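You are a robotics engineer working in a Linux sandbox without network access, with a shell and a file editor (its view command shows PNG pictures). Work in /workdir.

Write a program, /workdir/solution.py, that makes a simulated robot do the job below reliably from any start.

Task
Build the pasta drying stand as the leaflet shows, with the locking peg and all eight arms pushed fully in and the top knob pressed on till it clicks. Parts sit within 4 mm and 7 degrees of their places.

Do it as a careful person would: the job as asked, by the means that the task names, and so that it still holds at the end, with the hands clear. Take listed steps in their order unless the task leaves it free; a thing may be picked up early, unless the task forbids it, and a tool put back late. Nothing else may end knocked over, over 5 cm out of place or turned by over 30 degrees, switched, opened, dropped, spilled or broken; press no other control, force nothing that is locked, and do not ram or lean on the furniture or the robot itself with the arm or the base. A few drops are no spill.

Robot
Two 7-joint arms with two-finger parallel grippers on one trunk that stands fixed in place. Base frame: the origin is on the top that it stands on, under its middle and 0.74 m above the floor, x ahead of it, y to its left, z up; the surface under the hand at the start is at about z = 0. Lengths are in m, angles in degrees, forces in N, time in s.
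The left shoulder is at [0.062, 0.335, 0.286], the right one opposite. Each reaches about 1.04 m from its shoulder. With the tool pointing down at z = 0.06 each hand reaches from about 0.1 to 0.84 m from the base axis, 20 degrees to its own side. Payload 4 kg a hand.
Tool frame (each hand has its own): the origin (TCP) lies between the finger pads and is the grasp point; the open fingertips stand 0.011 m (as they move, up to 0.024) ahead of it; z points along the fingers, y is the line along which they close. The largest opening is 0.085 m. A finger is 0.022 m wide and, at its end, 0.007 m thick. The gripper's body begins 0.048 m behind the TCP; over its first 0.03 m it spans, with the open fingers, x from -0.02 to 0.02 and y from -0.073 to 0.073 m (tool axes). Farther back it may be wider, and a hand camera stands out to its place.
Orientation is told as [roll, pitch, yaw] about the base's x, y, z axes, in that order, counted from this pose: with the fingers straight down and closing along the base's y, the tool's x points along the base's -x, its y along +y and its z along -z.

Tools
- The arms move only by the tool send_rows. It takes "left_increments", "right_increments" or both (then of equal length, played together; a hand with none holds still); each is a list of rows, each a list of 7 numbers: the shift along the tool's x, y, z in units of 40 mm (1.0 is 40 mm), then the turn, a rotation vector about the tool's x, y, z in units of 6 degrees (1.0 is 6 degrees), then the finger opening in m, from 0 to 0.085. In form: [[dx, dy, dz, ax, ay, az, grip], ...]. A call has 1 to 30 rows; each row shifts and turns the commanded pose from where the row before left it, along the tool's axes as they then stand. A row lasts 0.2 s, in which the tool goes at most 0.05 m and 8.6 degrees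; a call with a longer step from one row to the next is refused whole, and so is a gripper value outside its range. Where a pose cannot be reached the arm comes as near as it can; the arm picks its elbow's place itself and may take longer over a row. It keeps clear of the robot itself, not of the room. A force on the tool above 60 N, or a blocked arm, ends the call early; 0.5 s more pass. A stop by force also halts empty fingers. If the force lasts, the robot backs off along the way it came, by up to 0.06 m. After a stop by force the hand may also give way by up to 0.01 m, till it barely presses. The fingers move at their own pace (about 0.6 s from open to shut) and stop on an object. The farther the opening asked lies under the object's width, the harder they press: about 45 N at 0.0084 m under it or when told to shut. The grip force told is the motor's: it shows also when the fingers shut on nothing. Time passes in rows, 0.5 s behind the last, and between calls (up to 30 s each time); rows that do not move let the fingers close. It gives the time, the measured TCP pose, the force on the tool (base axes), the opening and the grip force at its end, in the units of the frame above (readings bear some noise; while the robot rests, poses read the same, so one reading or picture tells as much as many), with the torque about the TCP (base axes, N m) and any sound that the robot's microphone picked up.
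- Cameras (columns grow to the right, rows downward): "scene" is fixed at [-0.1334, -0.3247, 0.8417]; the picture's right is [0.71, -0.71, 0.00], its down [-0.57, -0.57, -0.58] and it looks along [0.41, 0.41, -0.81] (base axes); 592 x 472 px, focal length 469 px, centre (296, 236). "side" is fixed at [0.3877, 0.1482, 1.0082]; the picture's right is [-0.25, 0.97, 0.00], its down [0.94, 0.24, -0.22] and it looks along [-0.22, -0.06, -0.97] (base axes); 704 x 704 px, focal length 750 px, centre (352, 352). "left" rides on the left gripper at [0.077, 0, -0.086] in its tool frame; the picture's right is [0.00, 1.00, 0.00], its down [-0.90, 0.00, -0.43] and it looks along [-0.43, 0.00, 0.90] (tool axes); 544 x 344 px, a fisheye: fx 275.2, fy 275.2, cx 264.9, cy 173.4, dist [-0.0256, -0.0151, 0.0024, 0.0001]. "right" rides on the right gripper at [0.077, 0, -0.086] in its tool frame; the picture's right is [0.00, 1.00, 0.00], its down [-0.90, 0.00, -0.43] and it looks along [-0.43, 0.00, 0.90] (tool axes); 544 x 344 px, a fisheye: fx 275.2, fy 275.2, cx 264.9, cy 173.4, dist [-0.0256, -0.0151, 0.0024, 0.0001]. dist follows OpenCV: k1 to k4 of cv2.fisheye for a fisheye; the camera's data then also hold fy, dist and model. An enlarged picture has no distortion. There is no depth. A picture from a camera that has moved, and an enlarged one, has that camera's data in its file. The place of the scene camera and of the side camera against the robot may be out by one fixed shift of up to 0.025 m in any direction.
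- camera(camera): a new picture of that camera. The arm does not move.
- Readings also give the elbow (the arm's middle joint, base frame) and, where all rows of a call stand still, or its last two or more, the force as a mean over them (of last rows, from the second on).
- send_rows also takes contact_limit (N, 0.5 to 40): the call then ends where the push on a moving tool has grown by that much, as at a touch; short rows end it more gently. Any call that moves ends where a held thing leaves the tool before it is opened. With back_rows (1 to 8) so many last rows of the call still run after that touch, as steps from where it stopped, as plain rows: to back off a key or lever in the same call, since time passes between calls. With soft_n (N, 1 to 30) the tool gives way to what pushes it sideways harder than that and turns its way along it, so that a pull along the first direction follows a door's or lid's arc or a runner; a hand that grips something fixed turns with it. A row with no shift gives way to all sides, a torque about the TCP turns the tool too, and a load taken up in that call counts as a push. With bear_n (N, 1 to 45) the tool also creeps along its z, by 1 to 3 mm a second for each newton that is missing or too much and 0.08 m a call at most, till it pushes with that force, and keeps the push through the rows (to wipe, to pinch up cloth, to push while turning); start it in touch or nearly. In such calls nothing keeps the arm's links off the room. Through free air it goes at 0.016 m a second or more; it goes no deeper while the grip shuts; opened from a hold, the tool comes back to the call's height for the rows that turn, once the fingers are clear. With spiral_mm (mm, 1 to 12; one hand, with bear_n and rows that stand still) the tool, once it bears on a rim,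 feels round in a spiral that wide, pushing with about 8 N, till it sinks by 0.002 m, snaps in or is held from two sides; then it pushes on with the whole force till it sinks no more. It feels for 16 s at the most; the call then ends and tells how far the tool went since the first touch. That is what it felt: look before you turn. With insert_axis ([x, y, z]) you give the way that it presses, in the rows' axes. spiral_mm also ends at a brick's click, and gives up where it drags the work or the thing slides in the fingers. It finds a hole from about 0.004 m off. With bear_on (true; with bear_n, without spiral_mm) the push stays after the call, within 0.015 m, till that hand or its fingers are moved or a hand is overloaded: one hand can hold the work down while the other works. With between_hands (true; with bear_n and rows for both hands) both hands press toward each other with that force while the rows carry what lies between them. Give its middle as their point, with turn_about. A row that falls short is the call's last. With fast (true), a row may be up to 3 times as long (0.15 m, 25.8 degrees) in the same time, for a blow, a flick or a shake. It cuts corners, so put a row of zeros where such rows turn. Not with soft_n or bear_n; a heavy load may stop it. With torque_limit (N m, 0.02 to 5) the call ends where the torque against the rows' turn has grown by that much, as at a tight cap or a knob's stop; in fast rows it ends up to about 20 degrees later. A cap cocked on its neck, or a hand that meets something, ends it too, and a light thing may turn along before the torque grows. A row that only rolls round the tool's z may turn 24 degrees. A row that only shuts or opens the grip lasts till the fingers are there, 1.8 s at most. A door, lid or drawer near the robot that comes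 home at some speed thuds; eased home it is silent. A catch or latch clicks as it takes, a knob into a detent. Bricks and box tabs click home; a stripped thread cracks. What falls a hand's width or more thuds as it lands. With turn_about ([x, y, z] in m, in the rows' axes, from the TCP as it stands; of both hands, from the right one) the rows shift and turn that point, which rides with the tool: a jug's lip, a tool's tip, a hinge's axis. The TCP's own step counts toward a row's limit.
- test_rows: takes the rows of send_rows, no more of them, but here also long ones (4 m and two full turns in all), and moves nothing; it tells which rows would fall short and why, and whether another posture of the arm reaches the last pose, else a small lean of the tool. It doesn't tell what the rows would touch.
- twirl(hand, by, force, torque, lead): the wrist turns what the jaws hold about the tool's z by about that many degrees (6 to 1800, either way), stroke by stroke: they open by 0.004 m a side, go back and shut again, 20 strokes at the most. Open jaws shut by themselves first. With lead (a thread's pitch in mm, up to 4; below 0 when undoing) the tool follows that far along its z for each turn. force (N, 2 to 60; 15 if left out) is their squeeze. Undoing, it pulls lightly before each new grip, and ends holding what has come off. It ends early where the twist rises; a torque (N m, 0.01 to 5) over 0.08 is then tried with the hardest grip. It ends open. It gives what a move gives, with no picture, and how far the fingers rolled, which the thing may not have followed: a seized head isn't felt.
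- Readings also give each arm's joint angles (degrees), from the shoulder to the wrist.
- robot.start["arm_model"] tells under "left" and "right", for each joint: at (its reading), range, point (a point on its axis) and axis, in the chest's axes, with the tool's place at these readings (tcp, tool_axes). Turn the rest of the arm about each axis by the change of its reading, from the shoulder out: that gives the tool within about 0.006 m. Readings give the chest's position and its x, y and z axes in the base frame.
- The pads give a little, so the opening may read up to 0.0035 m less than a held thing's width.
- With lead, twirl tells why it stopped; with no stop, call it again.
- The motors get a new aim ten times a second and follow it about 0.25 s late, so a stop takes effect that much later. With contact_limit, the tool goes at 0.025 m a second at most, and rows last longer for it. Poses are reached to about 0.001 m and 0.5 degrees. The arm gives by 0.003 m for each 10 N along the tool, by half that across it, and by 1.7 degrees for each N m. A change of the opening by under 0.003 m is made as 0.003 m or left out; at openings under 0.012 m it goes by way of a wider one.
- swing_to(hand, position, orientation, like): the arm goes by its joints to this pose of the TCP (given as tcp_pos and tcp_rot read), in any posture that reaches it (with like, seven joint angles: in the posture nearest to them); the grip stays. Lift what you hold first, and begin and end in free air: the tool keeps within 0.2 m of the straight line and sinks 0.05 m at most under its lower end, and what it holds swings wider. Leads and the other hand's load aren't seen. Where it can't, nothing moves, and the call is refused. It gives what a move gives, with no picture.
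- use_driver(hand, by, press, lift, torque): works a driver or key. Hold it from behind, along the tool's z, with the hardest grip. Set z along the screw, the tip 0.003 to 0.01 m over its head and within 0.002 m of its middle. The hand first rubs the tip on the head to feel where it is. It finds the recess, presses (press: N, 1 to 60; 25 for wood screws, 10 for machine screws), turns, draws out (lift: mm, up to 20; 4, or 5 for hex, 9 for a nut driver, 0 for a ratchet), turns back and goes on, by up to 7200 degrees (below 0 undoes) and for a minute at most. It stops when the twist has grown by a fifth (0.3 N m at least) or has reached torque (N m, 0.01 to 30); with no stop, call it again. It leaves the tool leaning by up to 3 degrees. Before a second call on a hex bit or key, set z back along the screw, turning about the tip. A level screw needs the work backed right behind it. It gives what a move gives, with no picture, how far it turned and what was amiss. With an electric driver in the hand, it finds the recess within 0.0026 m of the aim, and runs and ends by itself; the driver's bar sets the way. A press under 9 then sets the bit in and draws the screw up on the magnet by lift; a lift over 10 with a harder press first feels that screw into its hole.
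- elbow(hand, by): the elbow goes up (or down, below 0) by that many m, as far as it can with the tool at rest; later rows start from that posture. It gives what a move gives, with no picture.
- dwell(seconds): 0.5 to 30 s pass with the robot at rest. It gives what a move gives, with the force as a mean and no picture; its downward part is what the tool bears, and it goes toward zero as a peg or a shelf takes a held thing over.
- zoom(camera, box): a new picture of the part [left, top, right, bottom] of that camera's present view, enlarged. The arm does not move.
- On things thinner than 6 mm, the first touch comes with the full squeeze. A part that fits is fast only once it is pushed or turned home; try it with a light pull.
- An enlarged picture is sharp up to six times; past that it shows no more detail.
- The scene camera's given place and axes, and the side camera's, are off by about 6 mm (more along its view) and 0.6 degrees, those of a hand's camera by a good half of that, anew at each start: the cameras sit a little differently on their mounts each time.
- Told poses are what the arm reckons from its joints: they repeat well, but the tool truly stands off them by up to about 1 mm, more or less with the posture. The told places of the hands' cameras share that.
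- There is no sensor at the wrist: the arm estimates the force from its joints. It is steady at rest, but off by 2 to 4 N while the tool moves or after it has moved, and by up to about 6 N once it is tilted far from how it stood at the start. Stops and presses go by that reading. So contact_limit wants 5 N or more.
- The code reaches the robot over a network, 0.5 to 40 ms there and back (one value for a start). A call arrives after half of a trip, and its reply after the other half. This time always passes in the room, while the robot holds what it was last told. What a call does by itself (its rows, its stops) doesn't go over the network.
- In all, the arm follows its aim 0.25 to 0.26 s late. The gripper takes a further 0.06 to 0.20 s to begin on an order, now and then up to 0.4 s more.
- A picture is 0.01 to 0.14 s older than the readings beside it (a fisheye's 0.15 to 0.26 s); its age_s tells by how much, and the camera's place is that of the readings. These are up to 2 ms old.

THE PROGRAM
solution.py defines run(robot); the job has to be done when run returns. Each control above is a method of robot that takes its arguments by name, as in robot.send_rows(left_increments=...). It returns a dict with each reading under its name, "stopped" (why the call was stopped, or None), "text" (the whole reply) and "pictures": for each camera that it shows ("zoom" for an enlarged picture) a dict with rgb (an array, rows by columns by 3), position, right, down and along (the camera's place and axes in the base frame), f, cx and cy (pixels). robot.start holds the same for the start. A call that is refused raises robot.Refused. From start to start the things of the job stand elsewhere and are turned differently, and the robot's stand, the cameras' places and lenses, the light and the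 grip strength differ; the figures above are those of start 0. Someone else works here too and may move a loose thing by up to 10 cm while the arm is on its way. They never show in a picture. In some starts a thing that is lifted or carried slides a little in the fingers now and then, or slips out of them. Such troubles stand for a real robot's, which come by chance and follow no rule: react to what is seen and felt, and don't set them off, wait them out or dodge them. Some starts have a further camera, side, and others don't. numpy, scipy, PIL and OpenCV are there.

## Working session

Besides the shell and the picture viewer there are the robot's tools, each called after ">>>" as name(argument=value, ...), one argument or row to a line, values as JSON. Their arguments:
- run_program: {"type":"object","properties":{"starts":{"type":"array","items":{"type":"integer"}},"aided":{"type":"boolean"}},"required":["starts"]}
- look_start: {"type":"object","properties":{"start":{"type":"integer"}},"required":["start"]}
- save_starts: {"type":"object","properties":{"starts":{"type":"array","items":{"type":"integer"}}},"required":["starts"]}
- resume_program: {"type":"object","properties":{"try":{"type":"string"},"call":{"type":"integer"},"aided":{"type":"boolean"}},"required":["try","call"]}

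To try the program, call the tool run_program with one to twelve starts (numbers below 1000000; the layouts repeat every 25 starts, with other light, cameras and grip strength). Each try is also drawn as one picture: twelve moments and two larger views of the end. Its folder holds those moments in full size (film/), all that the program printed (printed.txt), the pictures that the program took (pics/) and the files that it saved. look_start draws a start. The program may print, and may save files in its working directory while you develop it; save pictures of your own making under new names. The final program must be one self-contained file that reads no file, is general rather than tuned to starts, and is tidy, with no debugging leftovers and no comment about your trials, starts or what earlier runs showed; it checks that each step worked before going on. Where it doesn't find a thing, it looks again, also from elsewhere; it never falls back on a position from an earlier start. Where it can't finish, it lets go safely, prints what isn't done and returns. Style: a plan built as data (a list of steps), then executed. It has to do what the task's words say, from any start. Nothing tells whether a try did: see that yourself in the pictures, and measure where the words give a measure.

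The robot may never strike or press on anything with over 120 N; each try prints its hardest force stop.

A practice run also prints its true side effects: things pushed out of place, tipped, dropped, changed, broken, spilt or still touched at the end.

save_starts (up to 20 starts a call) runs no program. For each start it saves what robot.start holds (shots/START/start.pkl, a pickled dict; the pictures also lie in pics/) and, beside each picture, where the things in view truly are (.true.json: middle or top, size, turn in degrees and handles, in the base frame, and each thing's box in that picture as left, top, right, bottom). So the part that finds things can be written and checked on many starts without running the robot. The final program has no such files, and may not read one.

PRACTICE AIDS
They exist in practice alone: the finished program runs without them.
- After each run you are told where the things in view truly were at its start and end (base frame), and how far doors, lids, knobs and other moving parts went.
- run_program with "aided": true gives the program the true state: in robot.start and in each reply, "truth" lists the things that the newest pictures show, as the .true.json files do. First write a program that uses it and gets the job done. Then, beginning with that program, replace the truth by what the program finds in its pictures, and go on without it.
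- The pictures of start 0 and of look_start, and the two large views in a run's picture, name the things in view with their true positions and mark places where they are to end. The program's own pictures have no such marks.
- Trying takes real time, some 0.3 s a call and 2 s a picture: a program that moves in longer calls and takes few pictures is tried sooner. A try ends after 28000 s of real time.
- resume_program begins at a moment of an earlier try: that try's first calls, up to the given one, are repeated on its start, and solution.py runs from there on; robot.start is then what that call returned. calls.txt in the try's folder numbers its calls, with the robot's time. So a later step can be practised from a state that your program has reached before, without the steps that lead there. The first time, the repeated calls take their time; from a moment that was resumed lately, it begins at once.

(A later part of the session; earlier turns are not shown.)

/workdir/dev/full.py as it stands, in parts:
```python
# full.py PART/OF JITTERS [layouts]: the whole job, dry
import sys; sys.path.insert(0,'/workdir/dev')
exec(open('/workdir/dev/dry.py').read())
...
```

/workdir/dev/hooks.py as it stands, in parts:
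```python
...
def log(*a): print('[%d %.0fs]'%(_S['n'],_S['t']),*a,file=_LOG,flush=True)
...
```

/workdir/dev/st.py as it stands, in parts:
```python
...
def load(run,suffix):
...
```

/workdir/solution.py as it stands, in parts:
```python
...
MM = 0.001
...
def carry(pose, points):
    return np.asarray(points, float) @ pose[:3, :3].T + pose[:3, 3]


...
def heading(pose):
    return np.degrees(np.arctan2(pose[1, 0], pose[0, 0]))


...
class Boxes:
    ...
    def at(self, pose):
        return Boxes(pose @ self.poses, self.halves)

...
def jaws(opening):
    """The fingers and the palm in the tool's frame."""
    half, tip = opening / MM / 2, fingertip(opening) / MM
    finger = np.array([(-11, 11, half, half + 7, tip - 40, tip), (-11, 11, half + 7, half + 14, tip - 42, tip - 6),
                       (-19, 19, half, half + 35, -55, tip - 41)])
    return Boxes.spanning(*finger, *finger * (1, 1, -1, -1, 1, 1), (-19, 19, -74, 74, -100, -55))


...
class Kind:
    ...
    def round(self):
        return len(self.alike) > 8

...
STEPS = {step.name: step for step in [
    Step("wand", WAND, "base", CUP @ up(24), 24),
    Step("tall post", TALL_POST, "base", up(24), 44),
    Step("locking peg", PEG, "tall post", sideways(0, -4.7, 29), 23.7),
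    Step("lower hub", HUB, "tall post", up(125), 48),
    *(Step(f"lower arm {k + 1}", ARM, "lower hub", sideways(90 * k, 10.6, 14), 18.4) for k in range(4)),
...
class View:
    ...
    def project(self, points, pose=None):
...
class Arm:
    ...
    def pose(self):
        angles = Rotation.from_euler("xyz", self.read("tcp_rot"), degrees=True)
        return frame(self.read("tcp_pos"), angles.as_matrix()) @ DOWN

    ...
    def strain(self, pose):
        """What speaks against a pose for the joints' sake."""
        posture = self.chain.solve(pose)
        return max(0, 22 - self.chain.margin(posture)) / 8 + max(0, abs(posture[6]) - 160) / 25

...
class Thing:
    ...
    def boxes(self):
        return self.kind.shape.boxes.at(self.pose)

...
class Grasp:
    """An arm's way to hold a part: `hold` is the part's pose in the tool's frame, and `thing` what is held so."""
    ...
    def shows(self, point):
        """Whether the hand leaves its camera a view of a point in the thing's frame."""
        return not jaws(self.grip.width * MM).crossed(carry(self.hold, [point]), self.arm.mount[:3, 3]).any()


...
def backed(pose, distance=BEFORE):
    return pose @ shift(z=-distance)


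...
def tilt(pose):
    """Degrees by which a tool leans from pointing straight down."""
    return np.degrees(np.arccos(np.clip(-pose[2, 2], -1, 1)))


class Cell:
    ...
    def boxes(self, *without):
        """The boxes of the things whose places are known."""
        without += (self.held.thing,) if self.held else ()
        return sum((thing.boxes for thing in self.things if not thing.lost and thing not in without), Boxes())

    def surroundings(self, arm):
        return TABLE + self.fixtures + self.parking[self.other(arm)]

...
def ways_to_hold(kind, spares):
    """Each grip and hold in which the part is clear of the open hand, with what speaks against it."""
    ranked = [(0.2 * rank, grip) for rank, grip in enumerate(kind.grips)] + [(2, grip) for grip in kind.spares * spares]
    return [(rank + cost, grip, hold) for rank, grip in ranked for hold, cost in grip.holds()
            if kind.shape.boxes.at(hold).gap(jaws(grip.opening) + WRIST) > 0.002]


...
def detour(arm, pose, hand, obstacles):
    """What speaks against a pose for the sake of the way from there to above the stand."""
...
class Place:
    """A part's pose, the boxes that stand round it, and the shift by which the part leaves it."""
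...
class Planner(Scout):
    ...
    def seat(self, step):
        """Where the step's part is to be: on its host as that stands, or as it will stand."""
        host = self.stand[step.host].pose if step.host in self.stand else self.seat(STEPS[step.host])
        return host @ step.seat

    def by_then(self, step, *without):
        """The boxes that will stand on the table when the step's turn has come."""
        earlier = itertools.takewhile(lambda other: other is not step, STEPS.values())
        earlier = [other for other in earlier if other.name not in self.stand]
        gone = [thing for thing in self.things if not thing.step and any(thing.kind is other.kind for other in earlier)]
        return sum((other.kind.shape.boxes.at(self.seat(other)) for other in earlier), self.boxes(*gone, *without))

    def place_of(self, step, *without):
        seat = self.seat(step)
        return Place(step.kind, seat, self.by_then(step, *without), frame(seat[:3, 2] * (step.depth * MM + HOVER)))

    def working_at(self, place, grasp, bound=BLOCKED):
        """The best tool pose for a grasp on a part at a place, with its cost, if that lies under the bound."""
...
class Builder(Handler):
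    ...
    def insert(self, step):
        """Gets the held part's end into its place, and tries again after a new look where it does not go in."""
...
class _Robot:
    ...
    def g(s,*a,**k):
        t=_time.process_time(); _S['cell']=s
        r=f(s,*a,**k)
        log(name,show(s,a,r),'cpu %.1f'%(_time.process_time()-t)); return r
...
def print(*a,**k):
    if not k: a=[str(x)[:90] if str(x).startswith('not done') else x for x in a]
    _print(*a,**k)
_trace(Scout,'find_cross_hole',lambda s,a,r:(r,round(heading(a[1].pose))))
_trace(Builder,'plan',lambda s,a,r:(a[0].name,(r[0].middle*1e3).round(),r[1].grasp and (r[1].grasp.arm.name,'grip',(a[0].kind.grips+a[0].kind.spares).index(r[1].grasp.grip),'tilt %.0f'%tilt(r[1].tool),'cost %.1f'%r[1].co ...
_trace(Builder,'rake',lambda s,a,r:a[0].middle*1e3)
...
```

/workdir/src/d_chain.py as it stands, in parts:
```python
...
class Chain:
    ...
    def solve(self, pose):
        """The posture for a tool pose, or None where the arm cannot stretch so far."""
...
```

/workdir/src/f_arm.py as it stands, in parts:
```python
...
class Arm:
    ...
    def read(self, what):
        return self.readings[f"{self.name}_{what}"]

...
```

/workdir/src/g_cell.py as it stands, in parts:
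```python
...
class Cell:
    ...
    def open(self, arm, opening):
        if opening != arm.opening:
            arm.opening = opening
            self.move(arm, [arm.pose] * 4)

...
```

View /tmp/a.png

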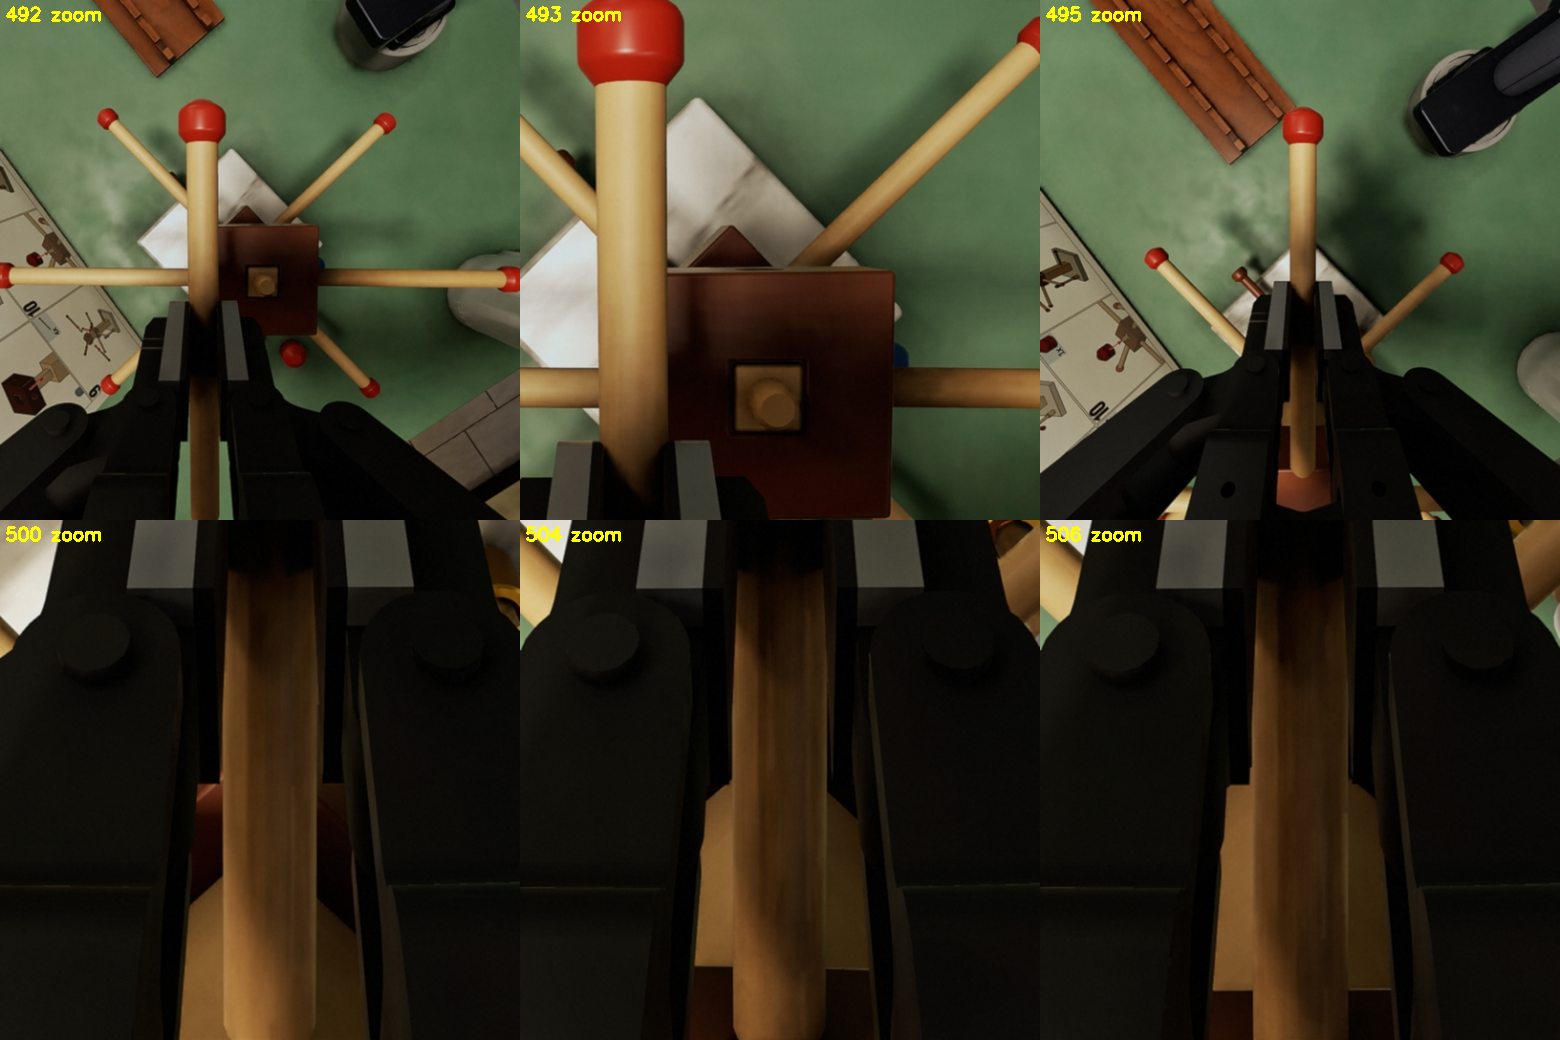

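```bash
cd /workdir; cat dev/st.py; cat > /tmp/t1.py <<'E'
import sys; sys.path.insert(0,'/workdir/dev')
from st import *
b=load('034_start28','fit_upper_arm_4')
import solution as S
for kind in (S.ARM,S.PEG):
  for against,grip,hold in S.ways_to_hold(kind,False):
    arm=b.arms[0]; g=S.Grasp(arm,grip,hold)
    px=[arm.lens.project(S.carry(hold,(0,0,z)),arm.mount).round() for z in (-0.014,0,0.007,0.0184)]
    print(kind.name,kind.grips.index(grip),'against %.2f'%against,'axis',hold[:3,2].round(2),g.shows((0,0,-0.014)),px)
E
cd dev; OMP_NUM_THREADS=1 python3 /tmp/t1.py
```

```text
from base import *
class _F:
    Refused=Exception
def load(run,suffix):
    d=pickle.load(open(sorted(glob.glob(f'/workdir/runs/{run}/state_*_{suffix}.pkl'))[0],'rb'))
    st=d['start']; st['pictures']={k:dict(p,rgb=np.zeros(p['rgb'],np.uint8)) for k,p in st['pictures'].items()}; r=_F(); r.start=st
    b=Builder(r); b.readings.update(d['readings']); b.unexplored=Boxes()
    for a,m,o in zip(b.arms,d['mounts'],d['openings']): a.mount,a.opening=m,o
    b.things=[Thing(KINDS[n],p,l,STEPS.get(m),STEPS.get(s)) for n,p,l,m,s in d['things']]
    b.fixtures+=BEHIND_LEAFLET.at(shift(next(t for t in b.things if t.kind is LEAFLET).pose[0,3]))
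    b.stand={'base':b.things[0],**{n:t for n in STEPS for t in b.things if t.step is STEPS[n]}}
    return b
def put(b,arm,pose,opening=None):
    q=arm.chain.solve(pose); n=arm.name
    b.readings[n+'_tcp_pos']=pose[:3,3]; b.readings[n+'_tcp_rot']=Rotation.from_matrix((pose@DOWN)[:3,:3]).as_euler('xyz',degrees=True); b.readings[n+'_joint angles']=q
    if opening is not None: arm.opening=opening; b.readings[n+'_opening']=opening
def why(arm,pose,hand,obst):
    q=arm.chain.solve(pose)
    if q is None: return 'noIK'
    hand,wrist,links=hand.at(pose),WRIST.at(pose),arm.links(q)
    return 'q%s marg %.0f hand %.1f wrist %.1f links %.1f self %.1f'%(q.round(),arm.chain.margin(q),hand.gap(obst)*1e3,wrist.gap(obst)*1e3,links.gap(obst)*1e3,(hand+wrist).gap(arm.column+links[:1])*1e3)
drying arm 0 against 0.00 axis [ 1.  0. -0.] True [array([265., 329.]), array([265., 318.]), array([265., 312.]), array([264., 301.])]
drying arm 0 against 0.17 axis [ 0.98  0.   -0.17] True [array([265., 312.]), array([265., 303.]), array([264., 298.]), array([264., 289.])]
drying arm 0 against 0.17 axis [0.98 0.   0.17] True [array([265., 345.]), array([265., 332.]), array([265., 324.]), array([264., 311.])]
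drying arm 0 against 0.33 axis [ 0.94  0.   -0.34] True [array([265., 294.]), array([264., 287.]), array([264., 284.]), array([264., 277.])]
drying arm 0 against 0.33 axis [0.94 0.   0.34] True [array([265., 361.]), array([265., 345.]), array([265., 336.]), array([265., 321.])]
drying arm 0 against 0.50 axis [ 0.87  0.   -0.5 ] True [array([264., 276.]), array([264., 271.]), array([264., 269.]), array([264., 264.])]
drying arm 0 against 0.50 axis [0.87 0.   0.5 ] False [array([265., 375.]), array([265., 357.]), array([265., 347.]), array([265., 329.])]
drying arm 0 against 0.67 axis [ 0.77  0.   -0.64] True [array([264., 258.]), array([264., 255.]), array([264., 254.]), array([264., 252.])]
drying arm 1 against 0.20 axis [ 1.  0. -0.] True [array([265., 326.]), array([265., 315.]), array([265., 309.]), array([264., 298.])]
drying arm 1 against 0.37 axis [ 0.98  0.   -0.17] True [array([265., 309.]), array([265., 300.]), array([264., 296.]), array([264., 287.])]
drying arm 1 against 0.37 axis [0.98 0.   0.17] True [array([265., 343.]), array([265., 329.]), array([265., 322.]), array([264., 309.])]
drying arm 1 against 0.53 axis [ 0.94  0.   -0.34] True [array([265., 292.]), array([264., 285.]), array([264., 281.]), array([264., 275.])]
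drying arm 1 against 0.53 axis [0.94 0.   0.34] True [array([265., 358.]), array([265., 342.]), array([265., 333.]), array([264., 318.])]
drying arm 1 against 0.70 axis [ 0.87  0.   -0.5 ] True [array([264., 274.]), array([264., 269.]), array([264., 267.]), array([264., 262.])]
drying arm 1 against 0.70 axis [0.87 0.   0.5 ] False [array([265., 373.]), array([265., 354.]), array([265., 344.]), array([265., 326.])]
drying arm 1 against 0.87 axis [ 0.77  0.   -0.64] True [array([264., 256.]), array([264., 253.]), array([264., 252.]), array([264., 250.])]
drying arm 2 against 0.80 axis [ 1.  0. -0.] True [array([265., 324.]), array([265., 313.]), array([265., 307.]), array([264., 296.])]
drying arm 2 against 0.97 axis [ 0.98  0.   -0.17] True [array([265., 307.]), array([265., 298.]), array([264., 293.]), array([264., 284.])]
drying arm 2 against 0.97 axis [0.98 0.   0.17] True [array([265., 340.]), array([265., 327.]), array([265., 319.]), array([264., 306.])]
drying arm 2 against 1.13 axis [ 0.94  0.   -0.34] True [array([265., 290.]), array([264., 283.]), array([264., 279.]), array([264., 272.])]
drying arm 2 against 1.13 axis [0.94 0.   0.34] True [array([265., 355.]), array([265., 339.]), array([265., 331.]), array([264., 315.])]
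drying arm 2 against 1.30 axis [ 0.87  0.   -0.5 ] True [array([264., 272.]), array([264., 267.]), array([264., 265.]), array([264., 260.])]
drying arm 2 against 1.30 axis [0.87 0.   0.5 ] False [array([265., 370.]), array([265., 351.]), array([265., 341.]), array([264., 323.])]
drying arm 2 against 1.47 axis [ 0.77  0.   -0.64] True [array([264., 254.]), array([264., 251.]), array([264., 250.]), array([264., 247.])]
locking peg 0 against 0.00 axis [ 1.  0. -0.] True [array([265., 323.]), array([265., 310.]), array([264., 304.]), array([264., 292.])]
locking peg 0 against 0.17 axis [ 0.98  0.   -0.17] True [array([265., 307.]), array([264., 297.]), array([264., 292.]), array([264., 282.])]
locking peg 0 against 0.17 axis [0.98 0.   0.17] True [array([265., 337.]), array([265., 323.]), array([264., 315.]), array([264., 300.])]
locking peg 0 against 0.33 axis [ 0.94  0.   -0.34] True [array([264., 291.]), array([264., 284.]), array([264., 280.]), array([264., 272.])]
locking peg 0 against 0.33 axis [0.94 0.   0.34] True [array([265., 351.]), array([265., 334.]), array([265., 324.]), array([264., 307.])]
locking peg 0 against 0.50 axis [ 0.87  0.   -0.5 ] True [array([264., 274.]), array([264., 270.]), array([264., 267.]), array([264., 262.])]
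locking peg 0 against 0.50 axis [0.87 0.   0.5 ] True [array([265., 364.]), array([265., 344.]), array([265., 333.]), array([264., 314.])]
locking peg 0 against 0.67 axis [ 0.77  0.   -0.64] True [array([264., 258.]), array([264., 255.]), array([264., 254.]), array([264., 251.])]
locking peg 1 against 0.20 axis [ 1.  0. -0.] True [array([265., 318.]), array([264., 305.]), array([264., 298.]), array([264., 286.])]
locking peg 1 against 0.37 axis [ 0.98  0.   -0.17] True [array([265., 302.]), array([264., 293.]), array([264., 287.]), array([264., 277.])]
locking peg 1 against 0.37 axis [0.98 0.   0.17] True [array([265., 332.]), array([265., 317.]), array([264., 309.]), array([264., 294.])]
locking peg 1 against 0.53 axis [ 0.94  0.   -0.34] True [array([264., 287.]), array([264., 279.]), array([264., 275.]), array([264., 268.])]
locking peg 1 against 0.53 axis [0.94 0.   0.34] True [array([265., 346.]), array([265., 328.]), array([264., 318.]), array([264., 302.])]
locking peg 1 against 0.70 axis [ 0.87  0.   -0.5 ] True [array([264., 270.]), array([264., 265.]), array([264., 262.]), array([264., 257.])]
locking peg 1 against 0.70 axis [0.87 0.   0.5 ] True [array([265., 358.]), array([265., 338.]), array([265., 327.]), array([264., 307.])]
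locking peg 1 against 0.87 axis [ 0.77  0.   -0.64] True [array([264., 254.]), array([264., 251.]), array([264., 250.]), array([264., 247.])]
locking peg 2 against 0.80 axis [ 1.  0. -0.] True [array([265., 315.]), array([264., 303.]), array([264., 296.]), array([264., 284.])]
locking peg 2 against 0.97 axis [ 0.98  0.   -0.17] True [array([265., 300.]), array([264., 290.]), array([264., 285.]), array([264., 275.])]
locking peg 2 against 0.97 axis [0.98 0.   0.17] True [array([265., 330.]), array([265., 315.]), array([264., 306.]), array([264., 292.])]
locking peg 2 against 1.13 axis [ 0.94  0.   -0.34] True [array([264., 285.]), array([264., 277.]), array([264., 273.]), array([264., 265.])]
locking peg 2 against 1.13 axis [0.94 0.   0.34] True [array([265., 343.]), array([265., 325.]), array([264., 316.]), array([264., 299.])]
locking peg 2 against 1.30 axis [ 0.87  0.   -0.5 ] True [array([264., 268.]), array([264., 263.]), array([264., 260.]), array([264., 255.])]
locking peg 2 against 1.30 axis [0.87 0.   0.5 ] True [array([265., 355.]), array([265., 335.]), array([264., 324.]), array([264., 304.])]
locking peg 2 against 1.47 axis [ 0.77  0.   -0.64] True [array([264., 252.]), array([264., 249.]), array([264., 248.]), array([264., 245.])]
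```

```bash
cd /workdir; cat src/d_chain.py; cat > /tmp/t2.py <<'E'
import sys; sys.path.insert(0,'/workdir/dev')
from st import *
import solution as S
run,suffix=sys.argv[1:3]
b=load(run,'fit_'+suffix)
step=STEPS[suffix.replace('_',' ')]
print('base',b.stand['base'].pose[:3,3],heading(b.stand['base'].pose),'seat axis',b.seat(step)[:3,2])
things=[t for t in b.things if t.kind is step.kind and not t.step]
place=b.place_of(step,things[0])
for arm in b.arms:
  for against,grip,hold in S.ways_to_hold(step.kind,False):
    if step.kind.grips.index(grip)>1: continue
    g=S.Grasp(arm,grip,hold)
    w=b.working_at(place,g)
    if not w.grasp: continue
    obst=place.around+b.surroundings(arm)
    loaded = jaws(grip.width * MM) + place.kind.shape.boxes.at(hold)
    ts=[b.working_at(S.Place(step.kind,t.pose,b.by_then(step,t)),g) for t in things]
    print(arm.name,step.kind.grips.index(grip),'ag %.2f'%against,'z %.2f'%hold[2,2],'cost %.2f'%w.cost,'tilt %.0f'%tilt(w.tool),'strain %.1f %.1f'%(arm.strain(w.tool),arm.strain(place.way_out@w.tool)),'det',S.detour(arm,backed(w.tool),jaws(grip.opening),obst),S.detour(arm,place.way_out@w.tool,loaded,obst),arm.chain.solve(w.tool).round(),'take',[round(t.cost,1) for t in ts])
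E
cd dev; OMP_NUM_THREADS=1 python3 /tmp/t2.py 034_start27 upper_arm_1;  OMP_NUM_THREADS=1 python3 /tmp/t2.py 034_start28 upper_arm_4
```

```text
# ---------------------------------------------------------------- arm kinematics

class Chain:
    """One arm's joints. Postures are in degrees; solved ones have the elbow on top."""

    def __init__(self, model, chest):
        self.at = np.array(model["at"])
        self.range = np.array(model["range"])
        self.points = carry(chest, model["point"])
        self.axes = unit(np.array(model["axis"]) @ chest[:3, :3].T)
        self.tool = chest @ frame(model["tcp"], np.array(model["tool_axes"]).T)

    def forward(self, posture):
        """The tool's pose, and a point and the axis of each joint."""
        rotation, offset = np.eye(3), np.zeros(3)
        points, axes = np.empty((7, 3)), np.empty((7, 3))
        for k, angle in enumerate(np.radians(posture - self.at)):
            points[k], axes[k] = rotation @ self.points[k] + offset, rotation @ self.axes[k]
            rotation = rotation @ cv2.Rodrigues(self.axes[k] * angle)[0]
            offset = points[k] - rotation @ self.points[k]
        return frame(offset, rotation) @ self.tool, points, axes

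    def solve(self, pose):
        """The posture for a tool pose, or None where the arm cannot stretch so far."""
        wrist = carry(pose, (0, 0, -0.31)) - self.points[1]
        if not 0.15 < np.linalg.norm(wrist) < 0.725:
            return None
        azimuth = np.degrees(np.arctan2(wrist[1], wrist[0]))
        posture = np.array([azimuth * self.axes[0, 2], 30, 0, 90, 0, 60, 0.0])
        tool, _, axes = self.forward(posture)
        posture[6] = np.degrees(np.arctan2(np.cross(tool[:3, 1], pose[:3, 1]) @ axes[6], tool[:3, 1] @ pose[:3, 1]))
        free = [0, 1, 3, 4, 5, 6]
        for _ in range(25):
            tool, points, axes = self.forward(posture)
            error = np.r_[pose[:3, 3] - tool[:3, 3], 0.3 * cv2.Rodrigues(pose[:3, :3] @ tool[:3, :3].T)[0].ravel()]
            if np.abs(error).max() < 1e-4:
                return wrap(posture)
            jacobian = np.c_[np.cross(axes, tool[:3, 3] - points), 0.3 * axes][free]
            step = np.degrees(np.linalg.solve(jacobian @ jacobian.T + 1e-5 * np.eye(6), jacobian @ error))
            posture[free] += step * min(1, 30 / np.abs(step).max())
        return None

    def margin(self, posture):
        """Degrees left to the nearest joint limit, to a straight elbow or wrist, or to reaching behind the robot."""
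        if posture is None:
            return -90.0
        room = np.minimum(posture - self.range[:, 0], self.range[:, 1] - posture)
        return min(room[:6].min(), posture[3] - 20, posture[5] - 10, 122 - abs(posture[0]))
base [0.26 0.08 0.  ] -59.769639218912 seat axis [ 0.97 -0.25  0.01]
left 0 ag 0.00 z -0.00 cost 0.00 tilt 1 strain 0.0 0.0 det 0 0 [ 45.  14.   0. 101.   1.  66. -31.] take [100.0, 100.0, 100.0, 100.0]
left 0 ag 0.17 z -0.17 cost 0.06 tilt 10 strain 0.0 0.0 det 0 0 [ 41.  20.   0.  92.  -4.  76. -26.] take [100.0, 100.0, 100.0, 100.0]
left 0 ag 0.17 z 0.17 cost 0.07 tilt 10 strain 0.0 0.0 det 0 0 [ 50.   8.   0. 109.   8.  55. -40.] take [100.0, 100.0, np.float64(2.5), np.float64(0.7)]
left 0 ag 0.33 z -0.34 cost 0.24 tilt 20 strain 0.0 0.0 det 0 0 [ 38.  27.   0.  84.  -7.  87. -23.] take [100.0, 100.0, 100.0, 100.0]
left 0 ag 0.33 z 0.34 cost 0.26 tilt 20 strain 0.0 0.0 det 0 0 [ 56.   4.   0. 117.  19.  46. -54.] take [100.0, 100.0, np.float64(3.3), np.float64(2.7)]
left 0 ag 0.50 z -0.50 cost 1.66 tilt 30 strain 0.3 0.8 det 0 0 [ 36.  35.   0.  76. -10.  97. -21.] take [100.0, 100.0, 100.0, 100.0]
left 0 ag 0.50 z 0.50 cost 0.71 tilt 34 strain 0.0 0.0 det 0 0 [ 73.  10.   0. 118.  42.  56. -79.] take [100.0, 100.0, 100.0, np.float64(3.0)]
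left 1 ag 0.20 z -0.00 cost 0.00 tilt 1 strain 0.0 0.0 det 0 0 [ 45.  14.   0. 100.   1.  66. -31.] take [100.0, 100.0, 100.0, 100.0]
left 1 ag 0.37 z -0.17 cost 0.06 tilt 10 strain 0.0 0.0 det 0 0 [ 41.  20.   0.  92.  -4.  77. -26.] take [100.0, 100.0, 100.0, 100.0]
left 1 ag 0.37 z 0.17 cost 0.07 tilt 10 strain 0.0 0.0 det 0 0 [ 50.   8.   0. 109.   8.  56. -40.] take [100.0, 100.0, np.float64(2.5), np.float64(0.5)]
left 1 ag 0.53 z -0.34 cost 0.24 tilt 20 strain 0.0 0.0 det 0 0 [ 38.  27.   0.  84.  -7.  87. -23.] take [100.0, 100.0, 100.0, 100.0]
left 1 ag 0.53 z 0.34 cost 0.26 tilt 20 strain 0.0 0.0 det 0 0 [ 57.   3.   0. 117.  19.  46. -54.] take [100.0, 100.0, np.float64(3.3), np.float64(0.9)]
left 1 ag 0.70 z -0.50 cost 1.71 tilt 30 strain 0.4 0.8 det 0 0 [ 36.  35.   0.  76. -10.  98. -21.] take [100.0, 100.0, 100.0, 100.0]
left 1 ag 0.70 z 0.50 cost 0.71 tilt 34 strain 0.0 0.0 det 0 0 [ 73.   9.   0. 118.  41.  56. -79.] take [100.0, 100.0, 100.0, np.float64(1.4)]
right 0 ag 0.00 z -0.00 cost 0.00 tilt 1 strain 0.0 0.0 det 0 0 [ 55.  24.   0.  85.   0.  70. -69.] take [100.0, 100.0, 100.0, 100.0]
right 0 ag 0.17 z -0.17 cost 0.06 tilt 10 strain 0.0 0.0 det 0 0 [ 48.  28.   0.  81.  -9.  76. -60.] take [100.0, 100.0, 100.0, 100.0]
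right 0 ag 0.17 z 0.17 cost 0.07 tilt 10 strain 0.0 0.0 det 0 0 [ 61.  22.   0.  89.  11.  66. -80.] take [100.0, 100.0, 100.0, 100.0]
right 0 ag 0.33 z -0.34 cost 0.24 tilt 20 strain 0.0 0.0 det 0 0 [ 43.  32.   0.  76. -17.  83. -54.] take [100.0, 100.0, 100.0, 100.0]
right 0 ag 0.33 z 0.34 cost 0.26 tilt 20 strain 0.0 0.0 det 0 0 [ 68.  22.   0.  93.  22.  64. -92.] take [np.float64(3.3), np.float64(3.5), np.float64(3.6), np.float64(3.5)]
right 0 ag 0.50 z -0.50 cost 0.77 tilt 33 strain 0.0 0.0 det 0 0 [ 33.  30.   0.  86. -32.  77. -32.] take [100.0, 100.0, 100.0, 100.0]
right 0 ag 0.50 z 0.50 cost 0.57 tilt 30 strain 0.0 0.0 det 0 0 [  75.   23.    0.   96.   34.   64. -105.] take [np.float64(2.6), np.float64(2.8), np.float64(2.9), np.float64(2.7)]
right 1 ag 0.20 z -0.00 cost 0.00 tilt 1 strain 0.0 0.0 det 0 0 [ 55.  24.   0.  85.   0.  70. -69.] take [100.0, 100.0, 100.0, 100.0]
right 1 ag 0.37 z -0.17 cost 0.06 tilt 10 strain 0.0 0.0 det 0 0 [ 48.  28.   0.  80.  -9.  76. -60.] take [100.0, 100.0, 100.0, 100.0]
right 1 ag 0.37 z 0.17 cost 0.07 tilt 10 strain 0.0 0.0 det 0 0 [ 61.  22.   0.  89.  11.  66. -80.] take [100.0, 100.0, 100.0, 100.0]
right 1 ag 0.53 z -0.34 cost 0.24 tilt 20 strain 0.0 0.0 det 0 0 [ 43.  32.   0.  76. -17.  83. -54.] take [100.0, 100.0, 100.0, 100.0]
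right 1 ag 0.53 z 0.34 cost 0.26 tilt 20 strain 0.0 0.0 det 0 0 [ 68.  22.   0.  92.  22.  64. -92.] take [np.float64(2.3), np.float64(3.5), np.float64(3.6), np.float64(2.5)]
right 1 ag 0.70 z -0.50 cost 0.75 tilt 33 strain 0.0 0.0 det 0 0 [ 33.  30.   0.  86. -32.  77. -32.] take [100.0, 100.0, 100.0, 100.0]
right 1 ag 0.70 z 0.50 cost 0.57 tilt 30 strain 0.0 0.0 det 0 0 [  75.   23.    0.   96.   34.   65. -105.] take [np.float64(1.9), np.float64(2.8), np.float64(2.8), np.float64(2.1)]
base [0.28 0.1  0.  ] -80.71610740715805 seat axis [-0.57 -0.82  0.  ]
left 0 ag 0.00 z -0.00 cost 0.00 tilt 0 strain 0.0 0.0 det 0 0 [ 59.   8.   0. 108.  -0.  64.  66.] take [100.0]
left 0 ag 0.17 z -0.17 cost 0.06 tilt 10 strain 0.0 0.0 det 0 0 [ 67.  12.   0. 104.   9.  70.  54.] take [100.0]
left 0 ag 0.17 z 0.17 cost 0.06 tilt 10 strain 0.0 0.0 det 0 0 [ 50.   6.   0. 112. -11.  61.  80.] take [np.float64(1.7)]
left 0 ag 0.33 z -0.34 cost 0.25 tilt 20 strain 0.0 0.0 det 0 0 [ 74.  17.   0. 101.  16.  76.  45.] take [100.0]
left 0 ag 0.33 z 0.34 cost 0.25 tilt 20 strain 0.0 0.0 det 0 0 [ 40.   6.   0. 115. -23.  60.  97.] take [100.0]
left 0 ag 0.50 z -0.50 cost 0.56 tilt 30 strain 0.0 0.0 det 0 0 [79. 22.  0. 97. 21. 83. 39.] take [100.0]
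left 0 ag 0.50 z 0.50 cost 0.56 tilt 30 strain 0.0 0.0 det 0 0 [ 30.   7.   0. 118. -34.  62. 113.] take [100.0]
left 0 ag 0.67 z -0.64 cost 1.00 tilt 40 strain 0.0 0.0 det 0 0 [83. 29.  0. 93. 25. 90. 34.] take [100.0]
left 1 ag 0.20 z -0.00 cost 0.00 tilt 0 strain 0.0 0.0 det 0 0 [ 59.   8.   0. 108.  -0.  64.  66.] take [100.0]
left 1 ag 0.37 z -0.17 cost 0.06 tilt 10 strain 0.0 0.0 det 0 0 [ 67.  12.   0. 104.   9.  70.  54.] take [100.0]
left 1 ag 0.37 z 0.17 cost 0.06 tilt 10 strain 0.0 0.0 det 0 0 [ 50.   6.   0. 111. -11.  61.  80.] take [np.float64(1.5)]
left 1 ag 0.53 z -0.34 cost 0.25 tilt 20 strain 0.0 0.0 det 0 0 [ 74.  17.   0. 100.  16.  77.  45.] take [100.0]
left 1 ag 0.53 z 0.34 cost 0.25 tilt 20 strain 0.0 0.0 det 0 0 [ 40.   5.   0. 115. -23.  60.  97.] take [np.float64(0.9)]
left 1 ag 0.70 z -0.50 cost 0.56 tilt 30 strain 0.0 0.0 det 0 0 [79. 22.  0. 97. 21. 84. 39.] take [100.0]
left 1 ag 0.70 z 0.50 cost 0.56 tilt 30 strain 0.0 0.0 det 0 0 [ 30.   7.   0. 118. -34.  62. 113.] take [np.float64(3.4)]
left 1 ag 0.87 z -0.64 cost 1.00 tilt 40 strain 0.0 0.0 det 0 0 [83. 29.  0. 93. 25. 90. 34.] take [100.0]
right 0 ag 0.00 z -0.00 cost 0.14 tilt 15 strain 0.0 0.0 det 0 0 [ 76.  20.   0.  94.  15.  72. 154.] take [100.0]
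right 0 ag 0.17 z -0.17 cost 0.20 tilt 18 strain 0.0 0.0 det 0 0 [ 79.  13.   0. 104.  20.  60. 148.] take [100.0]
right 0 ag 0.17 z 0.17 cost 0.20 tilt 18 strain 0.0 0.0 det 0 0 [ 73.  27.   0.  84.  11.  83. 158.] take [100.0]
right 0 ag 0.33 z -0.34 cost 0.33 tilt 20 strain 0.1 0.0 det 0 0 [ 68.   4.   0. 117.   7.  40. 163.] take [100.0]
right 0 ag 0.33 z 0.34 cost 0.40 tilt 25 strain 0.0 0.0 det 0 0 [ 71.  34.   0.  74.   8.  95. 161.] take [np.float64(3.3)]
right 0 ag 0.50 z -0.50 cost 1.46 tilt 30 strain 0.8 1.0 det 0 0 [ 71.  -1.   0. 127.  18.  26. 151.] take [100.0]
right 0 ag 0.67 z -0.64 cost 2.74 tilt 42 strain 1.4 1.8 det 0 0 [ 90.   2.   0. 134.  68.  34.  96.] take [100.0]
right 1 ag 0.20 z -0.00 cost 0.14 tilt 15 strain 0.0 0.0 det 0 0 [ 76.  20.   0.  94.  15.  72. 154.] take [100.0]
right 1 ag 0.37 z -0.17 cost 0.20 tilt 18 strain 0.0 0.0 det 0 0 [ 79.  13.   0. 104.  20.  61. 148.] take [100.0]
right 1 ag 0.37 z 0.17 cost 0.20 tilt 18 strain 0.0 0.0 det 0 0 [ 73.  27.   0.  84.  11.  84. 158.] take [100.0]
right 1 ag 0.53 z -0.34 cost 0.33 tilt 20 strain 0.1 0.0 det 0 0 [ 68.   3.   0. 117.   7.  40. 163.] take [100.0]
right 1 ag 0.53 z 0.34 cost 0.42 tilt 25 strain 0.1 0.0 det 0 0 [ 71.  34.   0.  74.   8.  95. 161.] take [np.float64(2.6)]
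right 1 ag 0.70 z -0.50 cost 1.42 tilt 30 strain 0.7 1.0 det 0 0 [ 71.  -1.   0. 127.  17.  26. 151.] take [100.0]
right 1 ag 0.87 z -0.64 cost 2.73 tilt 42 strain 1.4 1.8 det 0 0 [ 90.   2.   0. 134.  67.  35.  96.] take [100.0]
```

```bash
cd /workdir; cat src/b_boxes.py; sed -n 1,200p src/c_shapes.py | grep -n -A28 "def jaws"; grep calibrate runs/034_start27/log.txt runs/034_start28/log.txt runs/023_start2/log.txt runs/033_start29/log.txt; sed -i "s/'034_start28','fit_upper_arm_4'/sys.argv[1],'fit_upper_arm_1'/; s/for kind in (S.ARM,S.PEG)/for kind in (S.ARM,)/" /tmp/t1.py; cd dev; python3 /tmp/t1.py 034_start27 | head -16
```

```text
# ---------------------------------------------------------------- boxes, for clearance and for sight lines

class Boxes:
    """Oriented boxes, each a pose and three half sizes."""

    def __init__(self, poses=(), halves=()):
        self.poses, self.halves = np.reshape(poses, (-1, 4, 4)), np.reshape(halves, (-1, 3))

    @staticmethod
    def spanning(*spans):
        """Boxes from (x from, x to, y from, y to, z from, z to) in mm."""
        ends = np.reshape(spans, (-1, 3, 2)) * MM
        return Boxes([frame(middle) for middle in ends.mean(2)], np.abs(np.diff(ends)) / 2)

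    @staticmethod
    def beam(start, end, radius):
        along = unit(end - start)
        across = unit(np.cross(along, [1e-6, 0, 1]))
        return Boxes(frame((start + end) / 2, np.c_[across, np.cross(along, across), along]),
                     (radius, radius, np.linalg.norm(end - start) / 2 + radius / 2))

    def __add__(self, other):
        return Boxes(np.r_[self.poses, other.poses], np.r_[self.halves, other.halves])

    def __getitem__(self, index):
        return Boxes(self.poses[index], self.halves[index])

    def at(self, pose):
        return Boxes(pose @ self.poses, self.halves)

    def corners(self):
        signs = np.array(list(itertools.product((-1, 1), repeat=3)))
        return (signs * self.halves[:, None]) @ self.poses[:, :3, :3].transpose(0, 2, 1) + self.poses[:, None, :3, 3]

    def lowest(self):
        return self.corners()[..., 2].min()

    def gap(self, other, enough=0.06):
        """The least distance to other boxes by separating axes; below zero where they overlap."""
        offsets = other.poses[None, :, :3, 3] - self.poses[:, None, :3, 3]
        rough = np.abs(np.einsum("nmi,mij->nmj", offsets, other.poses[:, :3, :3])) - other.halves
        mine, theirs = np.nonzero(rough.max(2) - np.linalg.norm(self.halves, axis=1)[:, None] < enough)
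        if not len(mine):
            return enough
        a, b = self.poses[mine, :3, :3].transpose(0, 2, 1), other.poses[theirs, :3, :3].transpose(0, 2, 1)
        axes = np.concatenate([a, b, unit(np.cross(a[:, :, None], b[:, None]).reshape(-1, 9, 3))], axis=1)
        spans = np.concatenate([a * self.halves[mine, :, None], b * other.halves[theirs, :, None]], axis=1)
        gaps = np.abs(axes @ offsets[mine, theirs, :, None])[..., 0] - np.abs(axes @ spans.transpose(0, 2, 1)).sum(2)
        return min(enough, np.where(np.abs(axes).sum(2) > 0.5, gaps, -1).max(1).min())

    def crossed(self, points, eye):
        """For each box and point: whether the box lies between the point and the eye."""
        rotations, middles = self.poses[:, :3, :3], self.poses[:, None, :3, 3]
        start = (points - middles) @ rotations
        rate = (eye - middles) @ rotations - start
        rate[np.abs(rate) < 1e-12] = 1e-12
        reach = np.sign(rate) * (self.halves[:, None] - 0.0004)
        enter, leave = ((-reach - start) / rate).max(2), ((reach - start) / rate).min(2)
        return np.maximum(enter, 0) < np.minimum(leave, 1)


WRIST = Boxes.spanning((-37, 37, -37, 37, -260, -100), (-55, -29, -19, 19, -125, -83), (40, 103, -22, 22, -122, -84),
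                       (38, 86, -46, 46, -170, -137), (-45, 45, -45, 45, -355, -260))


def fingertip(opening):
    """How far the fingertips stand ahead of the grasp point."""
    return np.interp(opening, (0, 0.03, 0.06, 0.085), (0.0245, 0.0238, 0.019, 0.011))


@functools.lru_cache(maxsize=None)
def jaws(opening):
    """The fingers and the palm in the tool's frame."""
    half, tip = opening / MM / 2, fingertip(opening) / MM
    finger = np.array([(-11, 11, half, half + 7, tip - 40, tip), (-11, 11, half + 7, half + 14, tip - 42, tip - 6),
                       (-19, 19, half, half + 35, -55, tip - 41)])
    return Boxes.spanning(*finger, *finger * (1, 1, -1, -1, 1, 1), (-19, 19, -74, 74, -100, -55))
runs/034_start27/log.txt:[21 57s] ===== calibrate the left camera
runs/034_start27/log.txt:[38 90s] ===== calibrate the right camera
runs/034_start28/log.txt:[21 63s] ===== calibrate the left camera
runs/034_start28/log.txt:[39 93s] ===== calibrate the right camera
runs/023_start2/log.txt:[21 58s] ===== calibrate the left camera
runs/023_start2/log.txt:[37 86s] ===== calibrate the right camera
runs/033_start29/log.txt:[21 58s] ===== calibrate the left camera
runs/033_start29/log.txt:[38 89s] ===== calibrate the right camera
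drying arm 0 against 0.00 axis [ 1.  0. -0.] True [array([268., 311.]), array([268., 298.]), array([268., 292.]), array([269., 280.])]
drying arm 0 against 0.17 axis [ 0.98  0.   -0.17] True [array([268., 294.]), array([268., 284.]), array([268., 279.]), array([268., 269.])]
drying arm 0 against 0.17 axis [0.98 0.   0.17] False [array([268., 326.]), array([269., 312.]), array([269., 304.]), array([269., 290.])]
drying arm 0 against 0.33 axis [ 0.94  0.   -0.34] True [array([267., 277.]), array([268., 269.]), array([268., 265.]), array([268., 258.])]
drying arm 0 against 0.33 axis [0.94 0.   0.34] False [array([269., 341.]), array([269., 324.]), array([269., 315.]), array([269., 298.])]
drying arm 0 against 0.50 axis [ 0.87  0.   -0.5 ] True [array([267., 259.]), array([267., 254.]), array([268., 251.]), array([268., 245.])]
drying arm 0 against 0.50 axis [0.87 0.   0.5 ] False [array([269., 355.]), array([270., 335.]), array([270., 324.]), array([270., 306.])]
drying arm 0 against 0.67 axis [ 0.77  0.   -0.64] True [array([267., 241.]), array([267., 238.]), array([268., 236.]), array([268., 233.])]
drying arm 1 against 0.20 axis [ 1.  0. -0.] True [array([268., 308.]), array([268., 296.]), array([268., 289.]), array([269., 277.])]
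drying arm 1 against 0.37 axis [ 0.98  0.   -0.17] True [array([268., 292.]), array([268., 282.]), array([268., 277.]), array([268., 267.])]
drying arm 1 against 0.37 axis [0.98 0.   0.17] False [array([268., 324.]), array([269., 309.]), array([269., 301.]), array([269., 287.])]
drying arm 1 against 0.53 axis [ 0.94  0.   -0.34] True [array([267., 275.]), array([268., 267.]), array([268., 263.]), array([268., 255.])]
drying arm 1 against 0.53 axis [0.94 0.   0.34] False [array([269., 339.]), array([269., 321.]), array([269., 312.]), array([269., 296.])]
drying arm 1 against 0.70 axis [ 0.87  0.   -0.5 ] True [array([267., 258.]), array([267., 252.]), array([268., 249.]), array([268., 244.])]
drying arm 1 against 0.70 axis [0.87 0.   0.5 ] False [array([269., 352.]), array([269., 332.]), array([269., 321.]), array([270., 303.])]
drying arm 1 against 0.87 axis [ 0.77  0.   -0.64] True [array([267., 240.]), array([267., 236.]), array([267., 235.]), array([268., 231.])]
```

```bash
cd /workdir; cat > /tmp/t3.py <<'E'
import re,glob,os
for f in sorted(glob.glob('/workdir/runs/0[23]*/log.txt')):
    L=open(f).read().split('\n'); plan=''; out=[]
    for i,l in enumerate(L):
        if ' plan ' in l: plan=l
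        if 'measure hub 1' in l and 'measure drying arm 3' in L[i-1]:
            t=re.search(r"tilt (\d+)'",plan); g=re.search(r"'grip', (\d+)",plan)
            sup=re.search(r'sup (\S+)',l)[1]
            e=re.search(r'err \[(.*?)\]',l); er=re.search(r'err \[(.*?)\]',L[i-1])
            rel=''
            if e and er: rel=' '.join('%.1f'%(float(a)-float(b)) for a,b in zip(e[1].split(),er[1].split()))
            sunk=[re.search(r"sunk \('(\S+) of.*'(\S+)'\)",x) for x in L[i:i+8] if ' sunk ' in x]
            out.append('t%s g%s s%s [%s] %s'%(t and t[1],g and g[1],sup,rel,' '.join('%s/%s'%(s[1],s[2]) for s in sunk if s)))
    if out: print(os.path.basename(os.path.dirname(f)),' | '.join(o for o in out if not o.startswith('t0') or float(o.split()[2][1:])<0.5))
E
python3 /tmp/t3.py
```

```text
021_start7 t10 g0 s0.40 [-0.2 0.7 -0.9] 8.6/12.4 20.6/0.2 | t15 g0 s0.75 [0.4 -0.9 -1.7] 8.6/9.9 19.9/-0.3 | t15 g0 s0.64 [1.5 0.1 -0.9] 9.6/10.1 20.4/-0.1
021_start8 t0 g0 s0.45 [0.3 -0.4 -1.7] 8.6/11.6 20.6/0.3 | t15 g0 s0.50 [0.8 0.3 -1.6] 8.9/10.7 19.9/-0.1
022_start0 t15 g0 s0.53 [0.7 1.0 -0.9] 7.4/9.5 18.2/-0.4 | t15 g0 s0.51 [0.3 0.5 -1.3] 7.4/10.7 18.4/-0.6 | t15 g0 s0.67 [-0.2 -0.1 -1.4] 5.5/12.5 18.4/-0.6 | t15 g0 s0.69 [0.5 0.3 -1.6] 6.6/10.7 18.7/0.5 | t10 g0 s0.70 [-1.6 0.2 -0.6] 6.5/12.3 18.1/0.3
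023_start1 t15 g0 s0.67 [0.2 -0.1 -0.7] 7.0/11.7 19.0/-0.3 | t15 g0 s0.64 [0.3 1.0 -1.9] 1.5/16.7 | t15 g0 s0.69 [0.3 0.7 -2.3] 6.7/11.0 18.6/-0.4
023_start10 t15 g0 s0.58 [0.0 0.0 -1.2] 6.1/12.9 17.7/0.1 | t15 g0 s0.68 [0.5 0.5 -1.5] 6.5/11.3 17.4/0.1
023_start2 t10 g0 s0.61 [-1.5 0.1 -0.8] 7.2/10.7 19.4/0.4 | t10 g0 s0.49 [0.0 -0.9 -1.1] 7.1/12.0 18.7/0.0 | t18 g1 s0.69 [1.5 -0.4 -0.5] 5.0/14.0 18.7/0.6 | t18 g1 s0.54 [-0.9 0.9 -1.1] 6.7/10.8 18.7/-0.1 | t18 g1 s0.68 [0.1 -0.2 -0.9] 6.8/11.3 19.4/-0.3 | t18 g1 s0.59 [0.8 0.6 -2.1] 7.1/11.8 18.6/-0.3
023_start3 t10 g0 s0.61 [-0.8 -0.3 -1.9] 7.2/11.3 18.6/-0.1 | t10 g0 s0.48 [-0.6 0.5 -1.9] 5.1/12.1 18.9/-0.3 | t18 g1 s0.72 [0.7 0.2 -2.4] 7.7/10.2 19.8/-0.1 | t18 g1 s0.61 [0.0 0.1 -1.4] 7.1/11.0 18.5/-0.1
024_start4 t15 g0 s0.62 [0.5 0.6 -1.9] 6.5/11.3 18.1/-0.1 | t15 g0 s0.61 [0.1 0.7 -0.8] 7.3/10.1 18.0/-0.1 | t15 g0 s0.61 [-1.1 0.2 -1.1] 7.5/11.1 18.0/0.3 | t15 g0 s0.60 [-0.4 -0.2 -0.8] 5.5/12.9 18.2/-0.1 | t18 g0 s0.64 [0.8 0.9 -0.8] 4.5/12.9 | t18 g0 s0.66 [0.8 0.0 -0.4] 6.5/9.8 17.2/0.3 | t30 g1 s0.51 [0.1 0.2 -1.3] 7.0/11.1 18.1/-0.1
024_start5 t36 g2 s0.00 [-0.9 -0.5 -1.8] 4.9/13.1 19.3/0.5 | t15 g0 s0.65 [0.2 1.3 -2.6] 6.2/12.9 20.5/0.2 | t15 g0 s0.63 [-0.6 0.2 -0.9] 6.3/11.5 14.0/4.9 | t18 g0 s0.56 [0.5 -0.2 -1.4] 6.2/10.7 18.8/-0.1 | t15 g0 s0.62 [0.5 0.8 -2.3] 6.6/11.0 18.1/-0.1
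026_start6 t9 g2 s0.59 [0.0 1.1 0.5] 7.3/9.9 18.3/-0.1 | t18 g0 s0.58 [0.0 0.0 -1.8] 6.9/11.9 19.3/-0.1 | t10 g0 s0.61 [-1.4 -0.1 -1.4] 7.6/10.9 18.6/-0.1 | t10 g0 s0.42 [0.3 0.1 -1.0] 7.4/11.0 19.4/-0.1
027_start11 t15 g0 s0.62 [-1.3 -0.4 -1.2] 6.0/10.9 17.3/-0.0 | t15 g0 s0.63 [0.2 -0.1 -0.2] 6.2/11.0 18.1/-0.0 | t15 g0 s0.52 [0.9 0.9 -0.4] 7.3/10.9 18.5/0.2 | t15 g0 s0.58 [-0.8 0.6 -0.6] 6.2/10.8 18.3/-0.4 | t15 g0 s0.59 [1.4 -0.4 -1.6] 6.9/10.8 18.6/0.2 | t15 g0 s0.61 [0.5 0.0 -1.4] 7.1/10.8 18.1/1.0
027_start12 t15 g0 s0.60 [0.1 -0.1 0.2] 6.7/12.3 18.7/0.3 | t15 g0 s0.61 [1.2 0.0 -0.7] 6.6/10.3 18.2/-0.4
027_start6 t10 g0 s0.35 [-0.2 0.5 -0.3] 6.6/11.9 18.9/-0.1 | t10 g0 s0.52 [-0.4 -0.4 -0.6] 7.4/10.9 20.1/0.9 | t10 g0 s0.53 [0.5 -0.7 -1.6] 6.6/12.3 20.1/0.2
027_start9 t0 g0 s0.47 [1.0 -0.1 -1.9] 6.5/11.0 18.2/-0.1 | t15 g0 s0.55 [0.1 0.9 -1.5] 6.7/11.6 18.6/0.3 | t15 g0 s0.59 [-0.1 -0.3 -1.0] 7.5/10.9 18.1/-0.4 | t15 g0 s0.52 [-0.4 -1.3 -0.7] 6.6/10.9 18.7/-0.4 | t15 g0 s0.48 [0.0 0.4 -0.6] 6.4/11.0 18.2/-0.4
029_start5 t0 g0 s0.13 [-64.4 155.6 145.4] 1.8/-19.2 | t0 g0 s0.11 [-63.6 155.5 144.9] 1.5/-19.6 | t0 g0 s0.08 [-64.0 155.1 145.7] 1.7/-19.1 | t0 g0 s0.16 [-64.2 155.7 146.2] 1.7/-19.0 | t0 g0 s0.13 [-64.3 156.2 146.7] 1.6/-19.3 | t0 g0 s0.07 [-64.5 155.5 145.8] 1.7/-17.9
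030_start9 t1 g1 s0.61 [0.4 0.7 -0.9] 6.7/10.9 18.3/-0.0
031_start11 t1 g1 s0.68 [-0.4 -0.5 -1.4] 6.7/12.0 18.7/-0.1 | t15 g0 s0.59 [0.4 -0.6 -1.0] 5.7/12.0 18.0/-0.0 | t15 g0 s0.56 [0.0 0.6 -1.4] 6.2/12.0 18.4/-0.1 | t15 g0 s0.51 [-0.1 0.6 -1.0] 7.5/10.9 17.9/0.3 | t15 g0 s0.67 [0.4 -0.7 -0.2] 6.1/11.6 18.3/-0.4 | t5 g0 s0.54 [0.2 0.3 -1.6] 7.6/10.8 19.9/0.3 | t15 g0 s0.60 [-0.3 0.6 -1.7] 7.0/11.5 18.2/0.3
031_start12 t1 g1 s0.71 [-0.7 0.3 -1.3] 6.7/12.0 19.6/0.0 | t1 g1 s0.63 [-0.3 -0.8 -0.5] 6.5/11.6 18.5/0.3 | t15 g0 s0.65 [1.4 1.3 -0.5] 6.9/11.0 18.2/0.4
033_start28 
033_start29 t15 g0 s0.62 [0.7 0.4 -2.3] 7.5/11.0 18.4/-0.7 | t15 g0 s0.52 [-0.6 -1.0 -0.8] 7.0/11.9 18.9/-0.7 | t15 g0 s0.51 [0.8 1.2 -1.6] 6.5/12.0 18.8/-0.1 | t15 g0 s0.62 [-0.1 -0.5 -1.9] 6.9/12.0 18.3/-0.1 | t18 g0 s0.69 [0.8 0.0 -1.4] 7.0/10.7 19.0/0.3 | t30 g1 s0.59 [0.3 1.0 -1.9] 7.4/10.3 18.4/0.3
034_start27 t15 g0 s0.56 [0.9 -1.2 -1.8] 7.0/11.3 18.1/0.0 | t25 g1 s0.00 [0.8 0.0 -2.0] 6.7/12.0 20.8/-0.6 | t25 g1 s0.00 [-0.1 0.2 -1.5] 6.9/10.6 12.2/6.0 | t25 g1 s0.00 [-1.0 -0.3 -1.8] 6.1/12.1 19.3/-0.3 | t25 g1 s0.00 [-1.1 -1.8 -1.1] 7.0/13.0 20.2/-0.3
034_start28 t10 g0 s0.53 [0.0 0.3 -1.6] 7.1/11.3 19.7/-0.1 | t18 g1 s0.38 [-0.2 1.5 -1.3] 4.1/13.0 | t18 g1 s0.44 [-0.7 1.3 -1.8] 6.7/12.4 18.8/-0.1 | t25 g1 s0.00 [-0.4 -0.5 -0.2] 6.9/11.6 20.0/-0.1 | t25 g1 s0.00 [-0.1 0.2 -4.4] 7.3/18.3 17.0/19.5
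```

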